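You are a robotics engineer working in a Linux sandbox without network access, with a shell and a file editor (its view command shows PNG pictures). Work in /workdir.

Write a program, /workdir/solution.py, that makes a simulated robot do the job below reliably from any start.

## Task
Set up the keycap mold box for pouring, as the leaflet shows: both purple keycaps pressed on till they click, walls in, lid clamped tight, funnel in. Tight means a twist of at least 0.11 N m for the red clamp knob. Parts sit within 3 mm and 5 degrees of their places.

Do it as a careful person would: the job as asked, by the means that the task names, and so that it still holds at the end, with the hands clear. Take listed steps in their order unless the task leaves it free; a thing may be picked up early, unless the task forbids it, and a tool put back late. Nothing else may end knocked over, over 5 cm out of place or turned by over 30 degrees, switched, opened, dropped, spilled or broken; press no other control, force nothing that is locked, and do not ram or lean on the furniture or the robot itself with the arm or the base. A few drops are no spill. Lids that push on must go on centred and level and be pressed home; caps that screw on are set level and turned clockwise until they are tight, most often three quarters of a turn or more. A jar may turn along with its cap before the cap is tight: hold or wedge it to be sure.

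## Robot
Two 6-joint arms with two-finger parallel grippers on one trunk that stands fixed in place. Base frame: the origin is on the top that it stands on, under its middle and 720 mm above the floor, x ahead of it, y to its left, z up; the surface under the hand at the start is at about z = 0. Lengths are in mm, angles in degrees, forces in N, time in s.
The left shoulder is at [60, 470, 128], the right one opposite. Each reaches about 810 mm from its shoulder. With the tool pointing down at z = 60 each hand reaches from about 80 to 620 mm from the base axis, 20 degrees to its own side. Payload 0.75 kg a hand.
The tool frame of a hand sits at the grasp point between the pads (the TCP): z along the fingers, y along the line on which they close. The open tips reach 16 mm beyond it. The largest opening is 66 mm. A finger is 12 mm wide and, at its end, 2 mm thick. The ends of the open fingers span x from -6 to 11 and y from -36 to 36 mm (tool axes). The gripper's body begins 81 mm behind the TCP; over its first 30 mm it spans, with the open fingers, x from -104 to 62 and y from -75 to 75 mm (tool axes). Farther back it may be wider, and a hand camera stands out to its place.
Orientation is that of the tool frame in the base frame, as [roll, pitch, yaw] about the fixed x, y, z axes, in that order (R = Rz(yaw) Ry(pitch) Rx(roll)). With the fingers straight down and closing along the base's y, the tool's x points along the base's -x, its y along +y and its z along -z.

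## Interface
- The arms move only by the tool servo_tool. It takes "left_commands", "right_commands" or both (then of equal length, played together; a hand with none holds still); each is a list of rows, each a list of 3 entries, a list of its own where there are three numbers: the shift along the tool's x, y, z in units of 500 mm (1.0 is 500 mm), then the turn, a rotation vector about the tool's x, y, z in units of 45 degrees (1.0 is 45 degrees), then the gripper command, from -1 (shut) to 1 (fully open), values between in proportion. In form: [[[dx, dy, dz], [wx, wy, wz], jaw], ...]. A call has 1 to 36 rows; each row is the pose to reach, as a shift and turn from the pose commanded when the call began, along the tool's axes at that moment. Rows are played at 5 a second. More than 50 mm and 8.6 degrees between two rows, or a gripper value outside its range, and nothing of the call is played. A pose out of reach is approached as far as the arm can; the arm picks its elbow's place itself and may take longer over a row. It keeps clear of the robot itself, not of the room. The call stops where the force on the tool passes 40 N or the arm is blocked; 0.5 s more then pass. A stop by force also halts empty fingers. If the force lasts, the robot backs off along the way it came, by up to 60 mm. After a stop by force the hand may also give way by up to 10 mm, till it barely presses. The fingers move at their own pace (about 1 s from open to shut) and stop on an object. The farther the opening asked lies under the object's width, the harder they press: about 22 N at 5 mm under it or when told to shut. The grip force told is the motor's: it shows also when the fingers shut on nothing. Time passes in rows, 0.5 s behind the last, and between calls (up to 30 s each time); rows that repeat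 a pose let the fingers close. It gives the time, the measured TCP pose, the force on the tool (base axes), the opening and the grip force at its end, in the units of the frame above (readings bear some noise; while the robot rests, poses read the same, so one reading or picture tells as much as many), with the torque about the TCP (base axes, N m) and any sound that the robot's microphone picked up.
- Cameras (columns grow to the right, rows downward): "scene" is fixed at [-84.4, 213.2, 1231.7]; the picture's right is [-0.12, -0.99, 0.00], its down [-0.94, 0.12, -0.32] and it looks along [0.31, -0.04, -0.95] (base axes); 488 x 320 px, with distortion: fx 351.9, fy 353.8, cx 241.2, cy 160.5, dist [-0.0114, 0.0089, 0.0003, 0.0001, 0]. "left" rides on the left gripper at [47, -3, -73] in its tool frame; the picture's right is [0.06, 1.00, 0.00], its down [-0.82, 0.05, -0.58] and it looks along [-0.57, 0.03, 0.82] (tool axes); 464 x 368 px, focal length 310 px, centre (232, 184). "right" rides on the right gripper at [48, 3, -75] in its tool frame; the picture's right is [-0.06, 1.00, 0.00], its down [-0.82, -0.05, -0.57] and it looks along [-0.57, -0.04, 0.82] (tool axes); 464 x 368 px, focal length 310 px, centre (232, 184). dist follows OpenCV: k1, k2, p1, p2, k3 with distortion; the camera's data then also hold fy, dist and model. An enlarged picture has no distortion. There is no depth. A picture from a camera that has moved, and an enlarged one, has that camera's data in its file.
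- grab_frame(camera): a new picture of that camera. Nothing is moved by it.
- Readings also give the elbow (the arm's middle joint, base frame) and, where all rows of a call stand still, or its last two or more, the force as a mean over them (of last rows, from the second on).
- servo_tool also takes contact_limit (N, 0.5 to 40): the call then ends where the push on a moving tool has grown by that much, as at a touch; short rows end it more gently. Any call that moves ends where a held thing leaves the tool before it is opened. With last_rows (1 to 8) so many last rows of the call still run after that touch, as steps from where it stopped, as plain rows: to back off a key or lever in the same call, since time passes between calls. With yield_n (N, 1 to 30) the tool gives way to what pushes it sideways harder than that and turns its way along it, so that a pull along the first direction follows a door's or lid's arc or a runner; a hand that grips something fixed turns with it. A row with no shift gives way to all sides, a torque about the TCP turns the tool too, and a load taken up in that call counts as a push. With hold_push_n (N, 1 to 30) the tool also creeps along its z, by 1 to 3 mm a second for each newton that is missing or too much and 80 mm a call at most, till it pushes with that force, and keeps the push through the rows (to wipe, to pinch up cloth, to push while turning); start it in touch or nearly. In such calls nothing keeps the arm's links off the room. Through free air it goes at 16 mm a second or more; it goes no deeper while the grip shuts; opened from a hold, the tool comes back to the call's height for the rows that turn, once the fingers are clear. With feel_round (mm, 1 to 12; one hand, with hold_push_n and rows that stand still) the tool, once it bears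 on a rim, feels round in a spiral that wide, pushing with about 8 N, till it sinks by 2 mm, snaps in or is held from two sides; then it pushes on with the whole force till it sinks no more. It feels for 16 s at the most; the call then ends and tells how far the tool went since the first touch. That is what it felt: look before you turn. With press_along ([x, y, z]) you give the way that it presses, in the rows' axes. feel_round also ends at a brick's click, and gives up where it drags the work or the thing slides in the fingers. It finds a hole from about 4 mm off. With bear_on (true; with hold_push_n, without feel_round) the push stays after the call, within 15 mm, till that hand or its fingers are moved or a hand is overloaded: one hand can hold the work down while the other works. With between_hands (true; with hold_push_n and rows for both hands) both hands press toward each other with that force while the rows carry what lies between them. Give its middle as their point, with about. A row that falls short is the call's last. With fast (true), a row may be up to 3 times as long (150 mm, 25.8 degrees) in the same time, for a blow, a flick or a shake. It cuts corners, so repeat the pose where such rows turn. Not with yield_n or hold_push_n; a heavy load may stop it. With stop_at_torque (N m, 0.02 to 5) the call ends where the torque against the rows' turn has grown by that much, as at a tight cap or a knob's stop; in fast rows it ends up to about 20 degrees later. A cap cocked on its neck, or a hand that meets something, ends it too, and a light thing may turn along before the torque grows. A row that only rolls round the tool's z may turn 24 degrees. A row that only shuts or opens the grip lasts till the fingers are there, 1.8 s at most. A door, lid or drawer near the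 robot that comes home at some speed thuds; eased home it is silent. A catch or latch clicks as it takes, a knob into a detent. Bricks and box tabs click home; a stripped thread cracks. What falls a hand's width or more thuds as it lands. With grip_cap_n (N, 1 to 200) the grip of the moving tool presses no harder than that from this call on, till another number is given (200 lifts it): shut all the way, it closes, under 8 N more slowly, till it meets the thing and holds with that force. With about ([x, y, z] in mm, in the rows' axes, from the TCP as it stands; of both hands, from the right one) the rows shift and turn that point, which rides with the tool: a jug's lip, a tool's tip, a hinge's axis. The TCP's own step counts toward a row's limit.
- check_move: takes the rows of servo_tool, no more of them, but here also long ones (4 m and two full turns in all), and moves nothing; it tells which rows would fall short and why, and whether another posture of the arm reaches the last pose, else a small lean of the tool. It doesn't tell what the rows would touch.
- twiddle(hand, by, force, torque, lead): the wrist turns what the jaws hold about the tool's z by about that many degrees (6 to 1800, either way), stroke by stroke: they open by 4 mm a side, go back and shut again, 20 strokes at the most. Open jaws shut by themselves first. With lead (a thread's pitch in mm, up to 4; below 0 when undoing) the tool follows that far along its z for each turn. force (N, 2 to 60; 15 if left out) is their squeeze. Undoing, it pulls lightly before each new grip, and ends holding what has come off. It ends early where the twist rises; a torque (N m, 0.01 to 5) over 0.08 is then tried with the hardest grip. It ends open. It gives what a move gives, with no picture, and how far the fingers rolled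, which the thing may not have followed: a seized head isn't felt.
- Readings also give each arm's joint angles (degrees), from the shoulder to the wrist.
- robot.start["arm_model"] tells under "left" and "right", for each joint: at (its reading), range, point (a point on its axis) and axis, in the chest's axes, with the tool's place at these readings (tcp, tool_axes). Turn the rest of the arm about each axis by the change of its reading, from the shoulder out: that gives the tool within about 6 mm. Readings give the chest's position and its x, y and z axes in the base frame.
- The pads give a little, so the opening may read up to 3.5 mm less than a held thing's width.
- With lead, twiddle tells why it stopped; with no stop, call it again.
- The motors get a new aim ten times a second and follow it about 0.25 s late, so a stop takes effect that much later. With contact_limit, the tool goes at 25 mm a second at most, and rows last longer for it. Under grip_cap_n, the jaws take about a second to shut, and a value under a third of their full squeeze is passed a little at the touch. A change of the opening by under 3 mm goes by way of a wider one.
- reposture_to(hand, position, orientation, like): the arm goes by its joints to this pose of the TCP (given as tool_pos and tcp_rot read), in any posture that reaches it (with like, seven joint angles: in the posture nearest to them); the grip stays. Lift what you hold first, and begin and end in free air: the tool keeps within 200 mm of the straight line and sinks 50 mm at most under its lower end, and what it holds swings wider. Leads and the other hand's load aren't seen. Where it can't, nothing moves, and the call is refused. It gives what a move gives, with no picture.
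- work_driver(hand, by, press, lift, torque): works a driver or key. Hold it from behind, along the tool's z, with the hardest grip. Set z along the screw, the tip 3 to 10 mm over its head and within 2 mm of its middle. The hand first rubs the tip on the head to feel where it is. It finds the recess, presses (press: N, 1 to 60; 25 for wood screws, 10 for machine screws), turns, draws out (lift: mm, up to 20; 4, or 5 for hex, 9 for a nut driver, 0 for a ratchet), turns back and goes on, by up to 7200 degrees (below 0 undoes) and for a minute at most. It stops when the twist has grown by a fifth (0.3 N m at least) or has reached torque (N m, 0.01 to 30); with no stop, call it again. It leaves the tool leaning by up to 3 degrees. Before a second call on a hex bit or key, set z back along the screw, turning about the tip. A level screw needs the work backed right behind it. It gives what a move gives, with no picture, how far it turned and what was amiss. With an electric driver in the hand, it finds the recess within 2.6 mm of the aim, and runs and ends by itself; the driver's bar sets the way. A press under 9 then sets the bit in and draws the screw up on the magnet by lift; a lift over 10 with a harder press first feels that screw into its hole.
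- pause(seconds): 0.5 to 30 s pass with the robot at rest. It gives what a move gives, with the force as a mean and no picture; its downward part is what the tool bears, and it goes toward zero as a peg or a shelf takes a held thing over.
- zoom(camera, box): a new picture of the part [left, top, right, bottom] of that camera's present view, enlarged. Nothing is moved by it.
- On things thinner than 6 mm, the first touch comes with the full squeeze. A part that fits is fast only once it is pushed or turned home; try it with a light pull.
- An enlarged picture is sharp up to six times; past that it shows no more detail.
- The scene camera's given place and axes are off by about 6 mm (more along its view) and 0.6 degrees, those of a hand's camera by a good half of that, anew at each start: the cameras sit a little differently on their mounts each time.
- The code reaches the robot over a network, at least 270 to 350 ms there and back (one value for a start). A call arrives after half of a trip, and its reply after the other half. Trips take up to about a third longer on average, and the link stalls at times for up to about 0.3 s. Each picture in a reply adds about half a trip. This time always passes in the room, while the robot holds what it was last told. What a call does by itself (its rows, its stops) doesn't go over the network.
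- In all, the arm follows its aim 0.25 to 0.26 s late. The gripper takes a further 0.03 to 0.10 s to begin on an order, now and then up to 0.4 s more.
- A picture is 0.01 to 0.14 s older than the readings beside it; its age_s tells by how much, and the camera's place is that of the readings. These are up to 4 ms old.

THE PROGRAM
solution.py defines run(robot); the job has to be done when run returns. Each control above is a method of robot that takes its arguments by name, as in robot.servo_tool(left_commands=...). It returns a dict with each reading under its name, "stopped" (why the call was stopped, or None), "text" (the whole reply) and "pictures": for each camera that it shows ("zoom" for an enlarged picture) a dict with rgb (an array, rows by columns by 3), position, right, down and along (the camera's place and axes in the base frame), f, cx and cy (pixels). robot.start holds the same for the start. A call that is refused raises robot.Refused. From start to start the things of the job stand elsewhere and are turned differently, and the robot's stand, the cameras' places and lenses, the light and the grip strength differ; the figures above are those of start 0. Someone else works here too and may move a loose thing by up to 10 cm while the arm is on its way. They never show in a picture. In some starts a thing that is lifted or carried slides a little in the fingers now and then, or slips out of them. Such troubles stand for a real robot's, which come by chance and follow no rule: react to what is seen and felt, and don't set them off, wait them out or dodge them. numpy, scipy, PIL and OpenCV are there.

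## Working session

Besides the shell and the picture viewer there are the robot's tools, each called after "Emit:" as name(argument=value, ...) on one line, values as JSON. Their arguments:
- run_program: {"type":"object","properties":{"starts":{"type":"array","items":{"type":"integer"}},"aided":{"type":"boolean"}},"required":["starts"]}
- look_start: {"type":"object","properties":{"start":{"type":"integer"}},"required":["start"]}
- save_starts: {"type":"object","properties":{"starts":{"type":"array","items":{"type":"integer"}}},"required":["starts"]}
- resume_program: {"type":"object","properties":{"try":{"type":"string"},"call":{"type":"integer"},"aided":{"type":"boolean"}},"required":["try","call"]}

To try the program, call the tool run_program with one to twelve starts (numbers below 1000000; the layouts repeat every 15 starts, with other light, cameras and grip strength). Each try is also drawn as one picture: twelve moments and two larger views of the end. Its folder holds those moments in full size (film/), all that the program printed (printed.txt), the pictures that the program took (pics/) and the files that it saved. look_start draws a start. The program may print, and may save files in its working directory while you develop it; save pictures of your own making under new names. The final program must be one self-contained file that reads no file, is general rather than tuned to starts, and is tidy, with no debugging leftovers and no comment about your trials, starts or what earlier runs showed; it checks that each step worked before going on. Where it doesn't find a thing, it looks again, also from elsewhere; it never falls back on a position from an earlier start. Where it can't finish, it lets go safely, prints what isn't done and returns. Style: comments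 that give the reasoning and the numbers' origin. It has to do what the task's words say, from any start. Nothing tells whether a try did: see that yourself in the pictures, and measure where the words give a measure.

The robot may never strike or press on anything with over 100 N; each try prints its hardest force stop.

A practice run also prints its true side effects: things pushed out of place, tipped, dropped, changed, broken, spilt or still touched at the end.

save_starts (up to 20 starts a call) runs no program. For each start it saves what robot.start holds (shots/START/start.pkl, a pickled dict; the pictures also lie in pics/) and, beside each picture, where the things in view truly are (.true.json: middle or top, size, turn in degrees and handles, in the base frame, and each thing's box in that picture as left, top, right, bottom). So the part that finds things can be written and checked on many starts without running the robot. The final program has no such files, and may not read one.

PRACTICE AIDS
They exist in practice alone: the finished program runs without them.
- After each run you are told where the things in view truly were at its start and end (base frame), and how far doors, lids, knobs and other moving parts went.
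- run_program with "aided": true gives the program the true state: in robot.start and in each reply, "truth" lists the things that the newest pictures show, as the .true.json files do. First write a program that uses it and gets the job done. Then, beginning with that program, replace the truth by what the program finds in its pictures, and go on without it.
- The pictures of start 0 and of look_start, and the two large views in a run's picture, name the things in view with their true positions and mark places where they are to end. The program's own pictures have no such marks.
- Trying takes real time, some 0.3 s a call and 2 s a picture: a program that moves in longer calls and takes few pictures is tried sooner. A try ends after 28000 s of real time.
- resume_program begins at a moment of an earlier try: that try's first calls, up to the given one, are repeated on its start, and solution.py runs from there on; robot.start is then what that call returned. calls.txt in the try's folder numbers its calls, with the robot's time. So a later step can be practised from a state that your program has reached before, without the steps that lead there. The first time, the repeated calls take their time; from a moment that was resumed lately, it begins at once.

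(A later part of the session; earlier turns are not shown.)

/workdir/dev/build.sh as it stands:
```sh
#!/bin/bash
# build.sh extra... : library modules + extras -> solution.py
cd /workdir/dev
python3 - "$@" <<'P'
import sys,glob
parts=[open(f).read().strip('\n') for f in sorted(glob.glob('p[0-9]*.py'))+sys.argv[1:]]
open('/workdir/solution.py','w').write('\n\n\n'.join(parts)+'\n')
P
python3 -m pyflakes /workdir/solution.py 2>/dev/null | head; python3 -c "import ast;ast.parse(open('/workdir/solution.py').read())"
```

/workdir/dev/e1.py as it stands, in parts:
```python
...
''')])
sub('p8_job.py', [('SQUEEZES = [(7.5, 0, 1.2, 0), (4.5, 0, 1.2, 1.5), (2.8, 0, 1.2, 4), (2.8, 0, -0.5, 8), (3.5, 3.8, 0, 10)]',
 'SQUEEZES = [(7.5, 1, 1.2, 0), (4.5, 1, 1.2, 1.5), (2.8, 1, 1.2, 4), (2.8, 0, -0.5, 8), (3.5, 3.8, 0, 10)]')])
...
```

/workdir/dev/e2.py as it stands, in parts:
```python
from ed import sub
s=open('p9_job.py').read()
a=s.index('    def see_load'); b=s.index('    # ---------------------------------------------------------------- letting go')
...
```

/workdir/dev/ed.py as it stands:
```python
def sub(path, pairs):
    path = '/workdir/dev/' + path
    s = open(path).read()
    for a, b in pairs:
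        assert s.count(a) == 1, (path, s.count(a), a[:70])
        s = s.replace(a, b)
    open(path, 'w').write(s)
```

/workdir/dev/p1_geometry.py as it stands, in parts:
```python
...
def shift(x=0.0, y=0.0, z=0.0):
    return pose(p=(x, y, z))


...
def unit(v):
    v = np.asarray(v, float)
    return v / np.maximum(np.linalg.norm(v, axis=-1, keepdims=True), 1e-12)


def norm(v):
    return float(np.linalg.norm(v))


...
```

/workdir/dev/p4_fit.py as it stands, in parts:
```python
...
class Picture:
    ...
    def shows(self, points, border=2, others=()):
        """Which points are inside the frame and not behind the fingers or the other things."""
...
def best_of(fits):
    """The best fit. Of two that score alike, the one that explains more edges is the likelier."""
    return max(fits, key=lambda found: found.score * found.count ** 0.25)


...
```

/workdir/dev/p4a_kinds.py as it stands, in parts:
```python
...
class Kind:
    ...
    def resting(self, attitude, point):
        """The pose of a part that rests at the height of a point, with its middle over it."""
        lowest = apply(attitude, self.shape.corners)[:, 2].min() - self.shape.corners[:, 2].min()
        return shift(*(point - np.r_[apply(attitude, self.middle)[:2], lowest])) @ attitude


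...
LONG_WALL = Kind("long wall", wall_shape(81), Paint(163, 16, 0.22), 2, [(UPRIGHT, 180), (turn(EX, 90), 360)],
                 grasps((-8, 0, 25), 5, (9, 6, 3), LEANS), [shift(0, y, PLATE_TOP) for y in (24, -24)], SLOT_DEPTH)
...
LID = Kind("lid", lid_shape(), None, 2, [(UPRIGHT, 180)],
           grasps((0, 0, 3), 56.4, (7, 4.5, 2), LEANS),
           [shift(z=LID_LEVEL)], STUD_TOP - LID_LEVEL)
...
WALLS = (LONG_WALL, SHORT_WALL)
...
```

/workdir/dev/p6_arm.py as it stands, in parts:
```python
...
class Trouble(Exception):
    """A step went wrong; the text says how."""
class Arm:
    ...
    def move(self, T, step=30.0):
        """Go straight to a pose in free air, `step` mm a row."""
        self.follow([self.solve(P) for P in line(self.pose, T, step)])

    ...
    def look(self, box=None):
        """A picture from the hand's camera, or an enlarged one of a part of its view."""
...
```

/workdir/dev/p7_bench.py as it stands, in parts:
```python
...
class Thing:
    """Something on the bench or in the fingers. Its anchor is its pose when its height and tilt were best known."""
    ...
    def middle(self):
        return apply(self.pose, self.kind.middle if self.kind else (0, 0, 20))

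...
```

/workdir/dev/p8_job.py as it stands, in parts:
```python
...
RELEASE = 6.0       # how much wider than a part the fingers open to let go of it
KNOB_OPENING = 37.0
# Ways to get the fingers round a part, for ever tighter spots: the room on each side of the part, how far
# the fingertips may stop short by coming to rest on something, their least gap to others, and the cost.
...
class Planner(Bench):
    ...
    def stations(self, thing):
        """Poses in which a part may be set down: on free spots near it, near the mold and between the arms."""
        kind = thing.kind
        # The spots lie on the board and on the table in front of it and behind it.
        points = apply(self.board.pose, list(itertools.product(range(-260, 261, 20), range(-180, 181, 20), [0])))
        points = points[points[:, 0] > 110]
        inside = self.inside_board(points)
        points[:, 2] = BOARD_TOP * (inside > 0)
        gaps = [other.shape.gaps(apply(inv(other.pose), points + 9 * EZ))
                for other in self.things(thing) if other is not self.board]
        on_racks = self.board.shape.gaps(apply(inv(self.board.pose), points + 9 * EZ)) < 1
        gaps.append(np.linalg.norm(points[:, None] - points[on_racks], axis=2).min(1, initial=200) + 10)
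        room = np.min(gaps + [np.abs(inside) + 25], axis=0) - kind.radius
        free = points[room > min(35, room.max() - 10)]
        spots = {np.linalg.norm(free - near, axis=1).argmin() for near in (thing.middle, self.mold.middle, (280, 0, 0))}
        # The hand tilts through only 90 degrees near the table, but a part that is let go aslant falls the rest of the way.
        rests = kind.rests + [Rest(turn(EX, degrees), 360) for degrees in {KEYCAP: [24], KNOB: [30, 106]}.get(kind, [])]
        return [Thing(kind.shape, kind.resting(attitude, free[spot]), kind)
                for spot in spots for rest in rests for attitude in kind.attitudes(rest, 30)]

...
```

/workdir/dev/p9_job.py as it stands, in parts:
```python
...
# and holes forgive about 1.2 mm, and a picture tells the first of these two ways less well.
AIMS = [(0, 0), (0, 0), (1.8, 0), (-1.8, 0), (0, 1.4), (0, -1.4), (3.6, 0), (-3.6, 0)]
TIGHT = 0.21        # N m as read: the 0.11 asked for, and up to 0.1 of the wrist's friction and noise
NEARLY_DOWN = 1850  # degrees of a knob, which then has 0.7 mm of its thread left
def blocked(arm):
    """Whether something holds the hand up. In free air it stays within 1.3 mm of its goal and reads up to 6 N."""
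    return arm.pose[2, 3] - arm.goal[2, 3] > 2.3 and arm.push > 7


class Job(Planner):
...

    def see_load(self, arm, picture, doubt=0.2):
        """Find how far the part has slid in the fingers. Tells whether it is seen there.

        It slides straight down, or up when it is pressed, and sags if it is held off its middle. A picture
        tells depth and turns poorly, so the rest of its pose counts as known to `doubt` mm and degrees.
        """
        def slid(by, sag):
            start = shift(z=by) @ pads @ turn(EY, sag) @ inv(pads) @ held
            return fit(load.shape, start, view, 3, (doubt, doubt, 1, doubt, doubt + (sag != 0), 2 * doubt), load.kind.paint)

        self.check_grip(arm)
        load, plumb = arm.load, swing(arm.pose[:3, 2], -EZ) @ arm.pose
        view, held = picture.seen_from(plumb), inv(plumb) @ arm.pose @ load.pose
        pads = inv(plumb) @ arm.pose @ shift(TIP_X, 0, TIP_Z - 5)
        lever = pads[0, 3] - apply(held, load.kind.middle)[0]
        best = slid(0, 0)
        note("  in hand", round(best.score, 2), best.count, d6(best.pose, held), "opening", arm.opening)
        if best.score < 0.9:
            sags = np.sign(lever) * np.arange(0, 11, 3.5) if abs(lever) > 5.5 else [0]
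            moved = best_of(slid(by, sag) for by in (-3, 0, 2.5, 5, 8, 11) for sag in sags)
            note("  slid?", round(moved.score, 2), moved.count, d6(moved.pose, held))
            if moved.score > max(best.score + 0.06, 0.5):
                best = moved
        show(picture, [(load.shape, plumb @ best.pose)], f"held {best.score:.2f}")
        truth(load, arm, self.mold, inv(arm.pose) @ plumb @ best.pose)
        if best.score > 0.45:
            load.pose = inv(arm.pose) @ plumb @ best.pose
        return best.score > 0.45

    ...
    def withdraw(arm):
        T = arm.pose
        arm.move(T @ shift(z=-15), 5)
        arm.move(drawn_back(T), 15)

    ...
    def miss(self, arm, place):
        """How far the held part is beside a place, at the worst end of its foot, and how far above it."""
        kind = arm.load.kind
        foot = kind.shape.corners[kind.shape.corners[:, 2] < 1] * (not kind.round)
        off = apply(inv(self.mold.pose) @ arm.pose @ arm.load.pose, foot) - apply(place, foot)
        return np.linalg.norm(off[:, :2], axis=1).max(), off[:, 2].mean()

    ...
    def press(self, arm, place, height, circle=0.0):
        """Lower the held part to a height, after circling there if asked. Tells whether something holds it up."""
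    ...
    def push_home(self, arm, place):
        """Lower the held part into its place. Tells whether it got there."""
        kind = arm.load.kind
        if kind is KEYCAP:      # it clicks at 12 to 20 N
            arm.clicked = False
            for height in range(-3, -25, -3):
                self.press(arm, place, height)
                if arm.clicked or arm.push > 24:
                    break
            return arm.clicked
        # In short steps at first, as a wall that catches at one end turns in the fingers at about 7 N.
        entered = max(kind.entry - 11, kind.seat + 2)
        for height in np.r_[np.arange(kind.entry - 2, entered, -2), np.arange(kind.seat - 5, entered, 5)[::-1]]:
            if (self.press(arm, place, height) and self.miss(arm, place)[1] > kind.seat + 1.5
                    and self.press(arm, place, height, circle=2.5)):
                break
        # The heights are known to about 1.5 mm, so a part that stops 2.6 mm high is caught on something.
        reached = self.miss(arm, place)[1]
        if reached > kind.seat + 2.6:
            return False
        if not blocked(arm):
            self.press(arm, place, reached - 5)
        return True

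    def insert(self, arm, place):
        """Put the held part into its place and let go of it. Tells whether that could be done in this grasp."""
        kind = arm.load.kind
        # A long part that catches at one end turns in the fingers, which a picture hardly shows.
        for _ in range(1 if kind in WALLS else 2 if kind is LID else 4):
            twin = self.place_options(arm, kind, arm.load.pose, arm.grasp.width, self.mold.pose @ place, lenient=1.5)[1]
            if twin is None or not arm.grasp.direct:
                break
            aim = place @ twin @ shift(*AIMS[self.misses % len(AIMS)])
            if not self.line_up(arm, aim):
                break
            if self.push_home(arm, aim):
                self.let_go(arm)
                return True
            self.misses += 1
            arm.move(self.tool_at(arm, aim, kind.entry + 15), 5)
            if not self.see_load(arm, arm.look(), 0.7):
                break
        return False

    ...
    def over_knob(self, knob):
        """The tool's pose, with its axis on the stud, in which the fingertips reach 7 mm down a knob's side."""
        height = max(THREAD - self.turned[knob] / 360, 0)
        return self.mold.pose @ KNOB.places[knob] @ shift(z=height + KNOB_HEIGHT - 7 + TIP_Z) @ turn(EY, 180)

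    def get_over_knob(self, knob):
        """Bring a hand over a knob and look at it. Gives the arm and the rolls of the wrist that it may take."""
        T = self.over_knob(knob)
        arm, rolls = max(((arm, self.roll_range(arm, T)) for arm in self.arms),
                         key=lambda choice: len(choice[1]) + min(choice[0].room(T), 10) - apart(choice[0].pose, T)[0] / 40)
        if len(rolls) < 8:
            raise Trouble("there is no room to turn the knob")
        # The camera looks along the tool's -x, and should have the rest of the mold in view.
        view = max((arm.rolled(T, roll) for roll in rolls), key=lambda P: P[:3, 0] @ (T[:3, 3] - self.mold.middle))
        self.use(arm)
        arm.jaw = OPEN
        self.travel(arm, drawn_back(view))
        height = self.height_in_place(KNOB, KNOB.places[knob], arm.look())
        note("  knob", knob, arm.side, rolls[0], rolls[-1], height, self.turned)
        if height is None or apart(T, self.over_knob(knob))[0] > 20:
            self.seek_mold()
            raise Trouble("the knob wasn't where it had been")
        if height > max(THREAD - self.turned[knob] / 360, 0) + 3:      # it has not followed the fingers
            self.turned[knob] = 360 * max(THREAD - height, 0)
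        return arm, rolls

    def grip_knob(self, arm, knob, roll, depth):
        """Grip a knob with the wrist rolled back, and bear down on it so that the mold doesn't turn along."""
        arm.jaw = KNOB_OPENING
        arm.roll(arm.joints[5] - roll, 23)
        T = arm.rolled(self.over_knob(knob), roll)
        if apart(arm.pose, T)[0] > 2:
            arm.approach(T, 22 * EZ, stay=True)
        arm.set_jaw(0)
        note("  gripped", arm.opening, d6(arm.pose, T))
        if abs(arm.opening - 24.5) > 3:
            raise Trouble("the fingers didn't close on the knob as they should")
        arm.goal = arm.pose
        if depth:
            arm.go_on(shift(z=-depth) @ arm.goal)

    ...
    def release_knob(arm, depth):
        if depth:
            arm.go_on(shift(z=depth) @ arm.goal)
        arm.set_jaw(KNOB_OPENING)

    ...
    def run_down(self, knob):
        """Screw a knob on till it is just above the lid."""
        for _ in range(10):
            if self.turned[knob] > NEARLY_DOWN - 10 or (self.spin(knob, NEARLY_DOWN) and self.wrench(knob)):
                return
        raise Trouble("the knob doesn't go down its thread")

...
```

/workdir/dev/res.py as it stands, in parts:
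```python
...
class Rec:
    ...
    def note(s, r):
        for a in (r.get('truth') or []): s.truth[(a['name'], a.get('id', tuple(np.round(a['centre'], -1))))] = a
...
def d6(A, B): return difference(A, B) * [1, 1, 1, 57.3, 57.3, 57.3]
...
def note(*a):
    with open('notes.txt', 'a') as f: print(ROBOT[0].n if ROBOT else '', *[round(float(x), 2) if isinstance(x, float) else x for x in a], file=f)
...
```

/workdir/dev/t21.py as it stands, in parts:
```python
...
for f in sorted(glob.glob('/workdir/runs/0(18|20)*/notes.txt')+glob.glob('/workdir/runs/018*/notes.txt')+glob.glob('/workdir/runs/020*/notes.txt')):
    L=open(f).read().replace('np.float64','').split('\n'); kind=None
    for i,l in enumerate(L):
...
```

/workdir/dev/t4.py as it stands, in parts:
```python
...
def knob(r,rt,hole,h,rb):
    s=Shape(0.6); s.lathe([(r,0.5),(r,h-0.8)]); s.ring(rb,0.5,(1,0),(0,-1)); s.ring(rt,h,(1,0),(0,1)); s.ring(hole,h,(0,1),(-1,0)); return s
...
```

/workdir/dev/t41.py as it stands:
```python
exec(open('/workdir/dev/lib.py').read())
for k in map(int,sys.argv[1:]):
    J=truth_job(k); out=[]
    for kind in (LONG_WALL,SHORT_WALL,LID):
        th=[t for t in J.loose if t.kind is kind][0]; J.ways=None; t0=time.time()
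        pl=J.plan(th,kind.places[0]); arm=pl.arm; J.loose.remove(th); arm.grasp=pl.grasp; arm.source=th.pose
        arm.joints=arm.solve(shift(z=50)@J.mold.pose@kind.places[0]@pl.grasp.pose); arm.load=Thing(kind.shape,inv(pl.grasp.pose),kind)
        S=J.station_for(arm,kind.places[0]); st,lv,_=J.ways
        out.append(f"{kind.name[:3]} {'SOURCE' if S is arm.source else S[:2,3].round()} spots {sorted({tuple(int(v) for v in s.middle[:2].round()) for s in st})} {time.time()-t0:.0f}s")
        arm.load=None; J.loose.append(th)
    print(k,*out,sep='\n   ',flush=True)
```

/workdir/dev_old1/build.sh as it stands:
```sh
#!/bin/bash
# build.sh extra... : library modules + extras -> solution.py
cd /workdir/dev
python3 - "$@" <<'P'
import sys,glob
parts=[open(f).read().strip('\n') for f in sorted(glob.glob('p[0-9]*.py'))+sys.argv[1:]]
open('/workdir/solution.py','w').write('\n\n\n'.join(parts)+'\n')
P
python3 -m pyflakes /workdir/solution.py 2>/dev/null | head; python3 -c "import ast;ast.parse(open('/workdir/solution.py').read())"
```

```bash
cd /workdir/dev; cat p5_chain.py; cat t2.py; python3 - <<'E'
import pickle,glob,numpy as np
for f in sorted(glob.glob('/workdir/runs/02[12]_*/log.pkl')):
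    L=pickle.load(open(f,'rb')); out=[]
    for s in ('left','right'):
        a=np.array([(e['r'][s+'_joint angles'][3],e['r'][s+'_tool_pos'][2]) for e in L if s+'_joint angles' in e['r']])
        out+= [s,a[:,0].min(), 'low', a[a[:,1]<100,0].min(initial=999)]
    print(f.split('/')[-2],*out)
E
```

```text
# ======================================================================================
# The arms
# ======================================================================================

# Waist, shoulder, elbow, forearm roll, wrist bend and wrist roll; the third reading is no joint.
JOINTS = [0, 1, 3, 4, 5, 6]
# Planned poses keep about 10 degrees from the joints' stops, and away from a straight elbow or
# wrist, where a small move of the tool needs a large one of the joints.
LOWEST = np.array([-160, -90, 28, -95, 20, -163])
HIGHEST = np.array([160, 64, 168, 95, 116, 163])


class Chain:
    """The geometry of one arm. With all joints at zero it points up, the elbow kinked forward."""

    def __init__(self, model, chest):
        _, self.shoulder, elbow, _, wrist, _ = np.array(model["point"])[JOINTS] + chest
        self.upper, self.fore = norm(elbow - self.shoulder), norm(wrist - elbow)
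        self.hand = norm(np.array(model["tcp"]) + chest - wrist)
        self.kink = model["at"][3] - angle(elbow - self.shoulder, wrist - elbow)

    def forward(self, q):
        return (shift(*self.shoulder) @ turn(EZ, -q[0]) @ turn(EY, q[1] + self.kink) @ shift(z=self.upper)
                @ turn(EY, q[2] - self.kink) @ shift(z=self.fore)
                @ turn(EZ, -q[3]) @ turn(EY, q[4]) @ turn(EZ, -q[5]) @ shift(z=self.hand))

    def bulk(self, q):
        """A rough shape round the upper arm, the forearm and the hand."""
        T, s = self.forward(q), Shape()
        elbow = self.shoulder + apply(turn(EZ, -q[0]) @ turn(EY, q[1] + self.kink), self.upper * EZ)
        points = [self.shoulder, elbow, T[:3, 3] - self.hand * T[:3, 2], T[:3, 3]]
        ball = unit([way for way in itertools.product((-1, 0, 1), repeat=3) if any(way)])
        for a, b, radius in zip(points, points[1:], (55, 65, 90)):
            s.solid(np.vstack([a + radius * ball, b + radius * ball]))
        return s

    def inverse(self, T):
        """The joint angles for a tool pose, elbow up. Out of reach, the arm is stretched toward it."""
        wrist = T[:3, 3] - self.hand * T[:3, 2] - self.shoulder
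        cosine = (wrist @ wrist - self.upper ** 2 - self.fore ** 2) / (2 * self.upper * self.fore)
        bend = np.arccos(np.clip(cosine, -1, 1))
        slope = (np.arctan2(norm(wrist[:2]), wrist[2])
                 - np.arctan2(self.fore * np.sin(bend), self.upper + self.fore * np.cos(bend)))
        M = (turn(EY, -np.degrees(slope + bend)) @ turn(EZ, -heading(wrist)) @ T)[:3, :3]
        return np.array([-heading(wrist), np.degrees(slope) - self.kink, np.degrees(bend) + self.kink,
                         -heading(M[:2, 2]), angle(M[:, 2], EZ), -heading((-M[2, 0], M[2, 1]))])
exec(open('/workdir/dev/lib.py').read())
for k in map(int,sys.argv[1:]):
    J=truth_job(k); out=[]
    if J.board is None or J.mold is None or J.leaflet is None: print(k,'missing'); continue
    for kind in KINDS:
        for place in kind.places:
            c=[t for t in J.loose if t.kind is kind]
            if c:
                t0=time.time(); p=J.plan(c[0],place); J.loose.remove(c[0])
                out.append(f"{kind.name[:5]}:"+(f"{p.arm.side[0]}{p.cost:.1f}/{180-tilt(p.pick):.0f}/{p.opening-p.grasp.width:.0f}" if p else 'NONE')+(f"({time.time()-t0:.0f}s)" if time.time()-t0>1.5 else ''))
            else: out.append('?')
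            if kind is KNOB: out.append(str([(r[-1]-r[0] if r else 0) for r in (J.roll_range(a,J.over_knob(int(place[0,3]<0))) for a in J.arms)]))
            J.mold.shape.add(knob_room() if kind is KNOB else kind.shape,place)
    print(k,*out,flush=True)
021_start0 left 30.6 low 61.2 right 46.5 low 55.8
021_start1 left 38.6 low 51.3 right 35.5 low 999.0
021_start5 left 38.5 low 47.6 right 31.1 low 999.0
021_start8 left 35.0 low 51.0 right 37.5 low 56.9
022_start100 left 33.6 low 71.3 right 18.2 low 73.8
022_start101 left 48.3 low 52.5 right 13.8 low 25.1
022_start102 left 45.6 low 58.1 right 32.1 low 58.0
022_start103 left 37.6 low 47.8 right 33.1 low 55.6
022_start104 left 38.4 low 60.8 right 12.8 low 999.0
022_start105 left 39.1 low 62.0 right 31.5 low 58.0
022_start106 left 32.0 low 42.6 right 38.8 low 999.0
022_start107 left 36.3 low 45.8 right 34.5 low 999.0
022_start108 left 36.8 low 43.7 right 49.2 low 61.4
022_start109 left 29.0 low 29.0 right 45.9 low 999.0
022_start110 left 37.7 low 46.0 right 28.6 low 999.0
022_start111 left 42.4 low 49.6 right 33.6 low 999.0
```

```bash
cd /workdir/dev; mkdir -p bak2; cp p*.py bak2/; python3 - <<'E'
from ed import sub
sub('p5_chain.py', [("LOWEST = np.array([-160, -90, 28,", "LOWEST = np.array([-160, -90, 36,")])
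sub('p8_job.py', [("KNOB_OPENING = 37.0\n", "KNOB_OPENING = 43.0     # 9 mm a side, as the mold may shift by 5 mm when a knob is let go\n"),
('''        spots = {np.linalg.norm(free - near, axis=1).argmin() for near in (thing.middle, self.mold.middle, (280, 0, 0))}
''','''        spots = [free[np.linalg.norm(free - near, axis=1).argmin()] for near in (thing.middle, self.mold.middle, (280, 0, 0))]
        for arm in self.arms:       # each arm needs one within easy reach, even if it is tight
            if np.linalg.norm(spots - arm.chain.shoulder, axis=1).min() > 560:
                spots.append(points[np.argmax(room - 1000 * (np.linalg.norm(points - arm.chain.shoulder, axis=1) > 560))])
'''),
('''        return [Thing(kind.shape, kind.resting(attitude, free[spot]), kind)
                for spot in spots for rest''','''        return [Thing(kind.shape, kind.resting(attitude, spot), kind)
                for spot in np.unique(spots, axis=0) for rest'''),
])
sub('p9_job.py', [
("AIMS = [(0, 0), (0, 0), (1.8, 0), (-1.8, 0), (0, 1.4), (0, -1.4), (3.6, 0), (-3.6, 0)]",
 "AIMS = [(0, 0), (0, 0), (1.3, 0), (-1.3, 0), (0, 1), (0, -1), (2.8, 0), (-2.8, 0)]"),
('''    def see_load(self, arm, picture, doubt=0.2):
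        """Find how far the part has slid in the fingers. Tells whether it is seen there.

        It slides straight down, or up when it is pressed, and sags if it is held off its middle. A picture
        tells depth and turns poorly, so the rest of its pose counts as known to `doubt` mm and degrees.
        """''','''    def see_load(self, arm, picture, doubt=0.2, caught=False):
        """Find how far the part has slid in the fingers. Tells whether it is seen there.

        It slides straight down, or up when it is pressed, and sags if it is held off its middle. A wall
        that was `caught` at one end may have turned either way. A picture tells depth and turns
        poorly, so the rest of the pose counts as known to `doubt` mm and degrees.
        """'''),
('''doubt + (sag != 0), 2 * doubt)''','''doubt + (caught or sag != 0), 2 * doubt)'''),
('''        if best.score < 0.9:
            sags =''','''        if caught:
            turned = best_of(slid(by, sag) for by in (-3, 0) for sag in np.arange(-24.5, 25, 3.5))
            note("  turned?", round(turned.score, 2), turned.count, d6(turned.pose, held))
            if turned.score > best.score + 0.02:
                best = turned
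        elif best.score < 0.9:
            sags ='''),
('''        # In short steps at first, as a wall that catches at one end turns in the fingers at about 7 N.
        entered = max(kind.entry - 11, kind.seat + 2)
        for height in np.r_[np.arange(kind.entry - 2, entered, -2), np.arange(kind.seat - 5, entered, 5)[::-1]]:
            if (self.press(arm, place, height) and self.miss(arm, place)[1] > kind.seat + 1.5
                    and self.press(arm, place, height, circle=2.5)):
                break
        # The heights are known to about 1.5 mm, so a part that stops 2.6 mm high is caught on something.
        reached = self.miss(arm, place)[1]
        if reached > kind.seat + 2.6:
            return False
        if not blocked(arm):
            self.press(arm, place, reached - 5)
        return True
''','''        height = kind.entry
        while height > kind.seat - 9:
            # Short steps where it may catch, and at the end, where a stiff posture adds 7 N with each mm.
            height -= 5 if kind.seat + 7 < height < kind.entry - 10 else 2
            if not self.press(arm, place, height):
                continue
            if self.miss(arm, place)[1] < kind.seat + 1.5:
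                if arm.push > 12:
                    break
            # Circling frees what is caught, but the long wall would only turn in the fingers till it is half in.
            elif kind is LONG_WALL and height > 12 or self.press(arm, place, height, circle=2.5):
                break
        # The heights are known to about 1.5 mm, so a part that stops 2.6 mm high is caught on something.
        return self.miss(arm, place)[1] < kind.seat + 2.6
'''),
('''        # A long part that catches at one end turns in the fingers, which a picture hardly shows.
        for _ in range(1 if kind in WALLS else 2 if kind is LID else 4):''',
'''        # A lid that catches at one end turns in the fingers, which a picture hardly shows.
        for _ in range(2 if kind is LID else 4):'''),
('''            if not self.see_load(arm, arm.look(), 0.7):
                break''','''            if not self.see_load(arm, arm.look(), 0.4 if kind in WALLS else 0.7, caught=kind in WALLS):
                break'''),
('''    def get_over_knob(self, knob):
        """Bring a hand over a knob and look at it. Gives the arm and the rolls of the wrist that it may take."""''',
'''    def look_at_knob(self, knob):
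        """Bring a hand over a knob and look at it. Gives the arm and the rolls of the wrist that it may take."""'''),
('''        if len(rolls) < 8:
            raise Trouble("there is no room to turn the knob")
        # The camera''','''        if not rolls:
            raise Trouble("there is no room for a hand at the knob")
        # The camera'''),
('''    def grip_knob(self, arm, knob, roll, depth):''','''    def get_over_knob(self, knob):
        """Get ready to turn a knob. If the mast leaves the hand less than 60 degrees, draw the mold away from it."""
        for _ in range(4):
            arm, rolls = self.look_at_knob(knob)
            outward = self.over_knob(knob)[:3, 3] * (1, 1, 0)
            if len(rolls) > 12 or norm(outward) > 115:
                break
            step = shift(*(12 * unit(outward)))
            note("  drawing the mold", rolls[0], rolls[-1], outward)
            self.grip_knob(arm, knob, rolls[len(rolls) // 2], 0)
            arm.move(step @ arm.pose, 2)
            self.mold.pose = step @ self.mold.pose
            self.release_knob(arm, 0)
            self.withdraw(arm)
        if len(rolls) < 8:
            raise Trouble("there is no room to turn the knob")
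        return arm, rolls

    def grip_knob(self, arm, knob, roll, depth):'''),
('''        for _ in range(10):
            if self.turned[knob] > NEARLY_DOWN''','''        for _ in range(14):
            if self.turned[knob] > NEARLY_DOWN'''),
])
E
(OMP_NUM_THREADS=1 python3 t2.py 0 1 2 3 4 5 6 7 > /tmp/a.txt; OMP_NUM_THREADS=1 python3 t41.py 12 1 4 0 >> /tmp/a.txt) & (OMP_NUM_THREADS=1 python3 t2.py 8 9 10 11 12 13 14 > /tmp/b.txt; OMP_NUM_THREADS=1 python3 t41.py 8 2 5 13 >> /tmp/b.txt) ; wait; cat /tmp/a.txt /tmp/b.txt
```

```text
0 keyca:l0.4/0/15 keyca:l0.5/0/15 long :l0.8/0/15 long :l0.7/0/15 short:l1.8/0/15 short:l1.8/0/15 lid:r0.4/0/10 knob:l0.2/0/15 [320, 0] knob:l0.8/31/15(2s) [320, 320] funne:r0.2/0/15(2s)
1 keyca:l14.9/0/6(12s) keyca:l3.3/12/15(4s) long :l0.8/0/15 long :l0.8/0/15 short:l1.6/0/15 short:l1.6/0/15 lid:l1.2/12/10 knob:l0.2/0/15 [320, 0] knob:l0.2/0/15 [320, 0] funne:l0.2/0/15
2 keyca:l0.5/0/15 ? long :l0.8/0/15 long :l0.7/0/15 short:l1.6/0/15 short:l1.6/0/15 lid:l1.2/12/10 knob:l0.3/0/15 [320, 0] knob:l0.4/0/15 [320, 0] funne:l11.2/29/15(3s)
3 keyca:l0.9/0/15 keyca:l0.8/0/15 long :l1.0/0/15 long :l2.8/12/15 short:l2.3/12/15 short:l1.5/0/15 lid:r0.8/0/10 knob:r0.3/0/15(2s) [0, 320] knob:r1.0/12/15(9s) [320, 320] funne:r6.5/15/15(5s)
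4 keyca:l0.7/0/15 keyca:l0.7/0/15 long :l0.9/0/15 long :l0.9/0/15 short:l1.7/0/15 short:l1.6/0/15 lid:l1.5/12/10 knob:l2.3/24/15(2s) [320, 0] knob:l3.4/12/15(11s) [320, 0] funne:l0.2/0/15
5 keyca:l12.7/34/6(12s) keyca:l3.6/24/15(3s) long :l0.8/0/15 long :l0.8/0/15 short:l1.8/0/15 short:l1.7/0/15 lid:l1.3/12/10 knob:l0.5/0/15 [320, 0] knob:l0.6/12/15 [320, 0] funne:l0.3/0/15
6 keyca:l0.6/0/15 keyca:l2.4/12/15(2s) long :l0.7/0/15 long :l0.8/0/15 short:l1.7/0/15 short:l1.6/0/15 lid:l0.3/0/10 knob:l0.3/0/15 [250, 0] knob:l1.6/12/15(4s) [320, 0] funne:l1.8/12/15
7 keyca:l0.9/0/15 keyca:l0.8/0/15 long :l0.9/0/15 long :l0.8/0/15 short:l1.5/0/15 short:l1.4/0/15 lid:r1.9/12/10 knob:l0.2/0/15 [320, 0] knob:l0.1/0/15 [320, 320] funne:l4.1/39/15(3s)
12
   lon [455.  99.] spots [(447, -121), (451, -21), (455, 99)] 15s
   sho [217. 147.] spots [(217, 147), (431, -21), (447, -121)] 12s
   lid SOURCE spots [(285, -176), (450, -41), (455, 99)] 25s
1
   lon [112. 284.] spots [(112, 284), (452, -96), (452, -16)] 15s
   sho [112. 144.] spots [(112, 144), (212, -56), (212, 304)] 16s
   lid SOURCE spots [(252, -36), (292, -56)] 27s
4
   lon [115. -60.] spots [(115, -60), (455, 0)] 13s
   sho [215.   0.] spots [(215, 0), (455, 100)] 11s
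   lid SOURCE spots [(255, -40), (275, -40), (295, -40)] 37s
0
   lon [448.  94.] spots [(448, -106), (448, -6), (448, 34), (448, 94)] 16s
   sho [268. 174.] spots [(268, 174), (428, -6), (448, -106)] 11s
   lid SOURCE spots [(448, -106), (448, -6), (448, 34), (448, 94)] 20s
8 keyca:l0.7/0/15 ? long :l0.9/0/15 long :l0.9/0/15 short:l1.6/0/15 short:l1.6/0/15 lid:l1.3/12/10 knob:l0.1/0/15 [320, 0] knob:r2.6/24/15(5s) [320, 0] funne:l0.2/0/15
9 keyca:l0.6/0/15 keyca:l2.8/12/15(2s) long :l0.9/0/15 long :l0.8/0/15 short:l1.8/0/15 short:l1.7/0/15 lid:l3.0/24/10 knob:l0.5/0/15 [320, 0] knob:l1.0/12/15 [320, 0] funne:l0.3/0/15
10 keyca:l0.7/0/15 keyca:l0.6/0/15 long :l1.0/0/15 long :l0.9/0/15 short:l1.6/0/15 short:l1.5/0/15 lid:r0.8/0/10 knob:r0.3/0/15(2s) [320, 320] knob:r0.4/0/15(4s) [65, 65] funne:l0.2/0/15
11 keyca:l1.2/0/15 keyca:l0.6/0/15 long :l0.7/0/15 long :l0.7/0/15 short:l1.7/0/15 short:l1.6/0/15 lid:r20.3/0/10(33s) knob:l0.3/0/15 [320, 0] knob:l0.2/0/15 [240, 0] funne:l4.3/36/15
12 keyca:l0.6/0/15 keyca:r0.7/0/15 long :l0.9/0/15 long :l0.8/0/15 short:l1.6/0/15 short:l1.6/0/15 lid:r0.9/0/10 knob:l0.2/0/15 [320, 320] knob:r0.3/0/15(2s) [200, 235] funne:r3.0/39/15(4s)
13 keyca:l1.1/0/15 keyca:l2.0/12/15(2s) long :l0.7/0/15 long :l0.6/0/15 short:l1.7/0/15 short:l1.6/0/15 lid:l1.1/12/10 knob:l0.2/0/15 [320, 320] knob:l1.0/12/15 [320, 0] funne:l0.2/0/15
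14 keyca:l0.5/0/15 keyca:l2.9/29/15(2s) long :l0.9/0/15 long :l0.9/0/15 short:l1.7/0/15 short:l1.7/0/15 lid:l0.4/0/10 knob:l0.8/0/15 [320, 0] knob:l0.9/12/15 [320, 0] funne:l0.2/0/15
8
   lon [115. 300.] spots [(115, 300), (455, -100), (455, 0), (455, 40)] 18s
   sho [295.  80.] spots [(115, 40), (295, 80)] 14s
   lid SOURCE spots [(295, -40), (315, 0)] 27s
2
   lon [115. 300.] spots [(115, 300), (455, -100), (455, 0), (455, 80)] 17s
   sho [215. -20.] spots [(215, -20), (435, 100)] 10s
   lid SOURCE spots [(255, -40), (275, -40)] 28s
5
   lon [435.  80.] spots [(435, 80), (455, -100), (455, 0), (455, 80)] 16s
   sho [215.   0.] spots [(115, 20), (215, 0)] 15s
   lid SOURCE spots [(295, 0)] 13s
13
   lon [275. 100.] spots [(275, 100), (275, 140), (455, -100)] 18s
   sho [255. 120.] spots [(255, 120), (255, 140), (275, 80), (455, -100)] 17s
   lid SOURCE spots [(295, 0), (295, 120)] 26s
```

```bash
cd /workdir/runs; for r in 01[5-9]_* 02[0-2]_*; do [ -f $r/notes.txt ] || continue; echo -n "$r: "; sed 's/np.float64//g; s/  */ /g; s/\[ /[/g; s/ \]/]/g' $r/notes.txt | awk '/=====/{k=substr($3 $4,1,2); n++} /slid\?/{z=$7} /in hand/{s=$4; zz=$8} /held /{ if($4>s+0.05 && z>1.5) printf "%s%.0f ",k,z; else if (zz>1.5) printf "(%s%.0f) ",k,zz; z=0} /TROUBLE.*(slipped|left the|leaves|no longer|held thing)/{printf "DROP-%s@%s ",k,$1} END{print " n=" n}'; done; grep -h "STOP" 0[12]*/notes.txt | cut -d' ' -f3- | sed 's/[0-9]\+/N/g' | cut -c1-110 | sort | uniq -c
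```

```text
016_start1:  n=10
016_start2:  n=10
016_start4:  n=10
017_start0:  n=7
017_start1: kn2  n=9
017_start10: kn4  n=10
017_start11:  n=7
017_start12:  n=1
017_start14:  n=
017_start2: kn2  n=9
017_start3:  n=10
017_start5: DROP-ke@165  n=2
017_start6:  n=
017_start7: kn2 kn2  n=8
017_start8:  n=
018_start1: DROP-ke@103  n=2
018_start11:  n=10
018_start12:  n=10
018_start13: kn3  n=10
018_start14: sh3 kn3 kn5  n=10
018_start2: kn2 kn2  n=10
018_start4: lo2 lo2 kn2  n=10
018_start5: DROP-ke@119  n=2
018_start6:  n=10
018_start7: kn2 kn2  n=10
018_start8: lo3 (li2)  n=10
018_start9: kn3  n=10
019_start1:  n=1
020_start0: sh4 sh3 sh3 sh4 sh4 kn3 kn7 DROP-kn@560 kn4  n=9
020_start1: ke8 lo3 lo6  n=4
020_start14: DROP-ke@97 kn3  n=10
020_start5: ke2 sh3 DROP-li@366  n=9
021_start0: lo5  n=10
021_start1: DROP-ke@119 (lo2) (lo2) (sh2) (sh3) (kn2) (fu2)  n=10
021_start5: lo8 (sh3)  n=10
021_start8: (ke2) ke2 (sh3) li5  n=10
022_start100: lo8 sh5  n=9
022_start101:  n=10
022_start102:  n=10
022_start103:  n=10
022_start104: (sh2) sh4  n=10
022_start105: (lo2) sh5 (li7)  n=10
022_start106: (ke2) (lo2) (lo2) (lo2) (lo2) (lo2) (sh2) (sh2) (kn3)  n=10
022_start107:  n=10
022_start108:  n=10
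022_start109: lo8 lo5 lo8 lo2 lo8 (lo2) (sh2) sh4  n=10
022_start110:  n=10
022_start111: (lo2) sh9 DROP-sh@295  n=10
      5 stopped in row N (left hand): the force on the tool passed its limit at N N (the readings are from after the s
      8 stopped in row N (left hand): the held thing left the tool; the commanded pose is now the measured one
     54 stopped in row N (left hand): the torque grew by the amount asked; the commanded pose is now the measured one
      9 stopped in row N (right hand): the torque grew by the amount asked; the commanded pose is now the measured one
```

```bash
cd /workdir/dev; ./build.sh rec.py; (OMP_NUM_THREADS=1 timeout 550 python3 mock.py 10 2>&1 | tail -5) & (OMP_NUM_THREADS=1 timeout 550 python3 mock.py 11 2>&1 | tail -5); wait; grep -E "drawing|TROUB" /tmp/mock1[01]/notes.txt | head
```

```text
The mold box is ready for pouring.

time 252
long wall [-0.1 24.  31. ] short wall [44.   0.1 31. ] long wall [  0.  -23.8  31. ] short wall [-43.9   0.   31. ] lid [-0.6  0.2 51. ] funnel [-0.5  1.2 64. ] keycap [-15.   -0.   25.9] knob [-68.    0.   60.9] keycap [15.1  0.  25.9] knob [68.   0.  60.9] ! the short wall doesn't lie as it seemed; The mold box is ready for pouring.

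time 271
long wall [-0.3 23.8 31. ] short wall [43.8 -0.2 31. ] long wall [ -0.2 -24.   31. ] short wall [-44.1  -0.2  31. ] lid [-1.1 -0.3 51. ] funnel [-0.4 -0.5 64. ] keycap [-15.   -0.   25.9] knob [-68.   -0.   60.9] keycap [15.  -0.  25.9] knob [68.  -0.  60.9] /tmp/mock11/notes.txt:254 TROUBLE the short wall doesn't lie as it seemed
```

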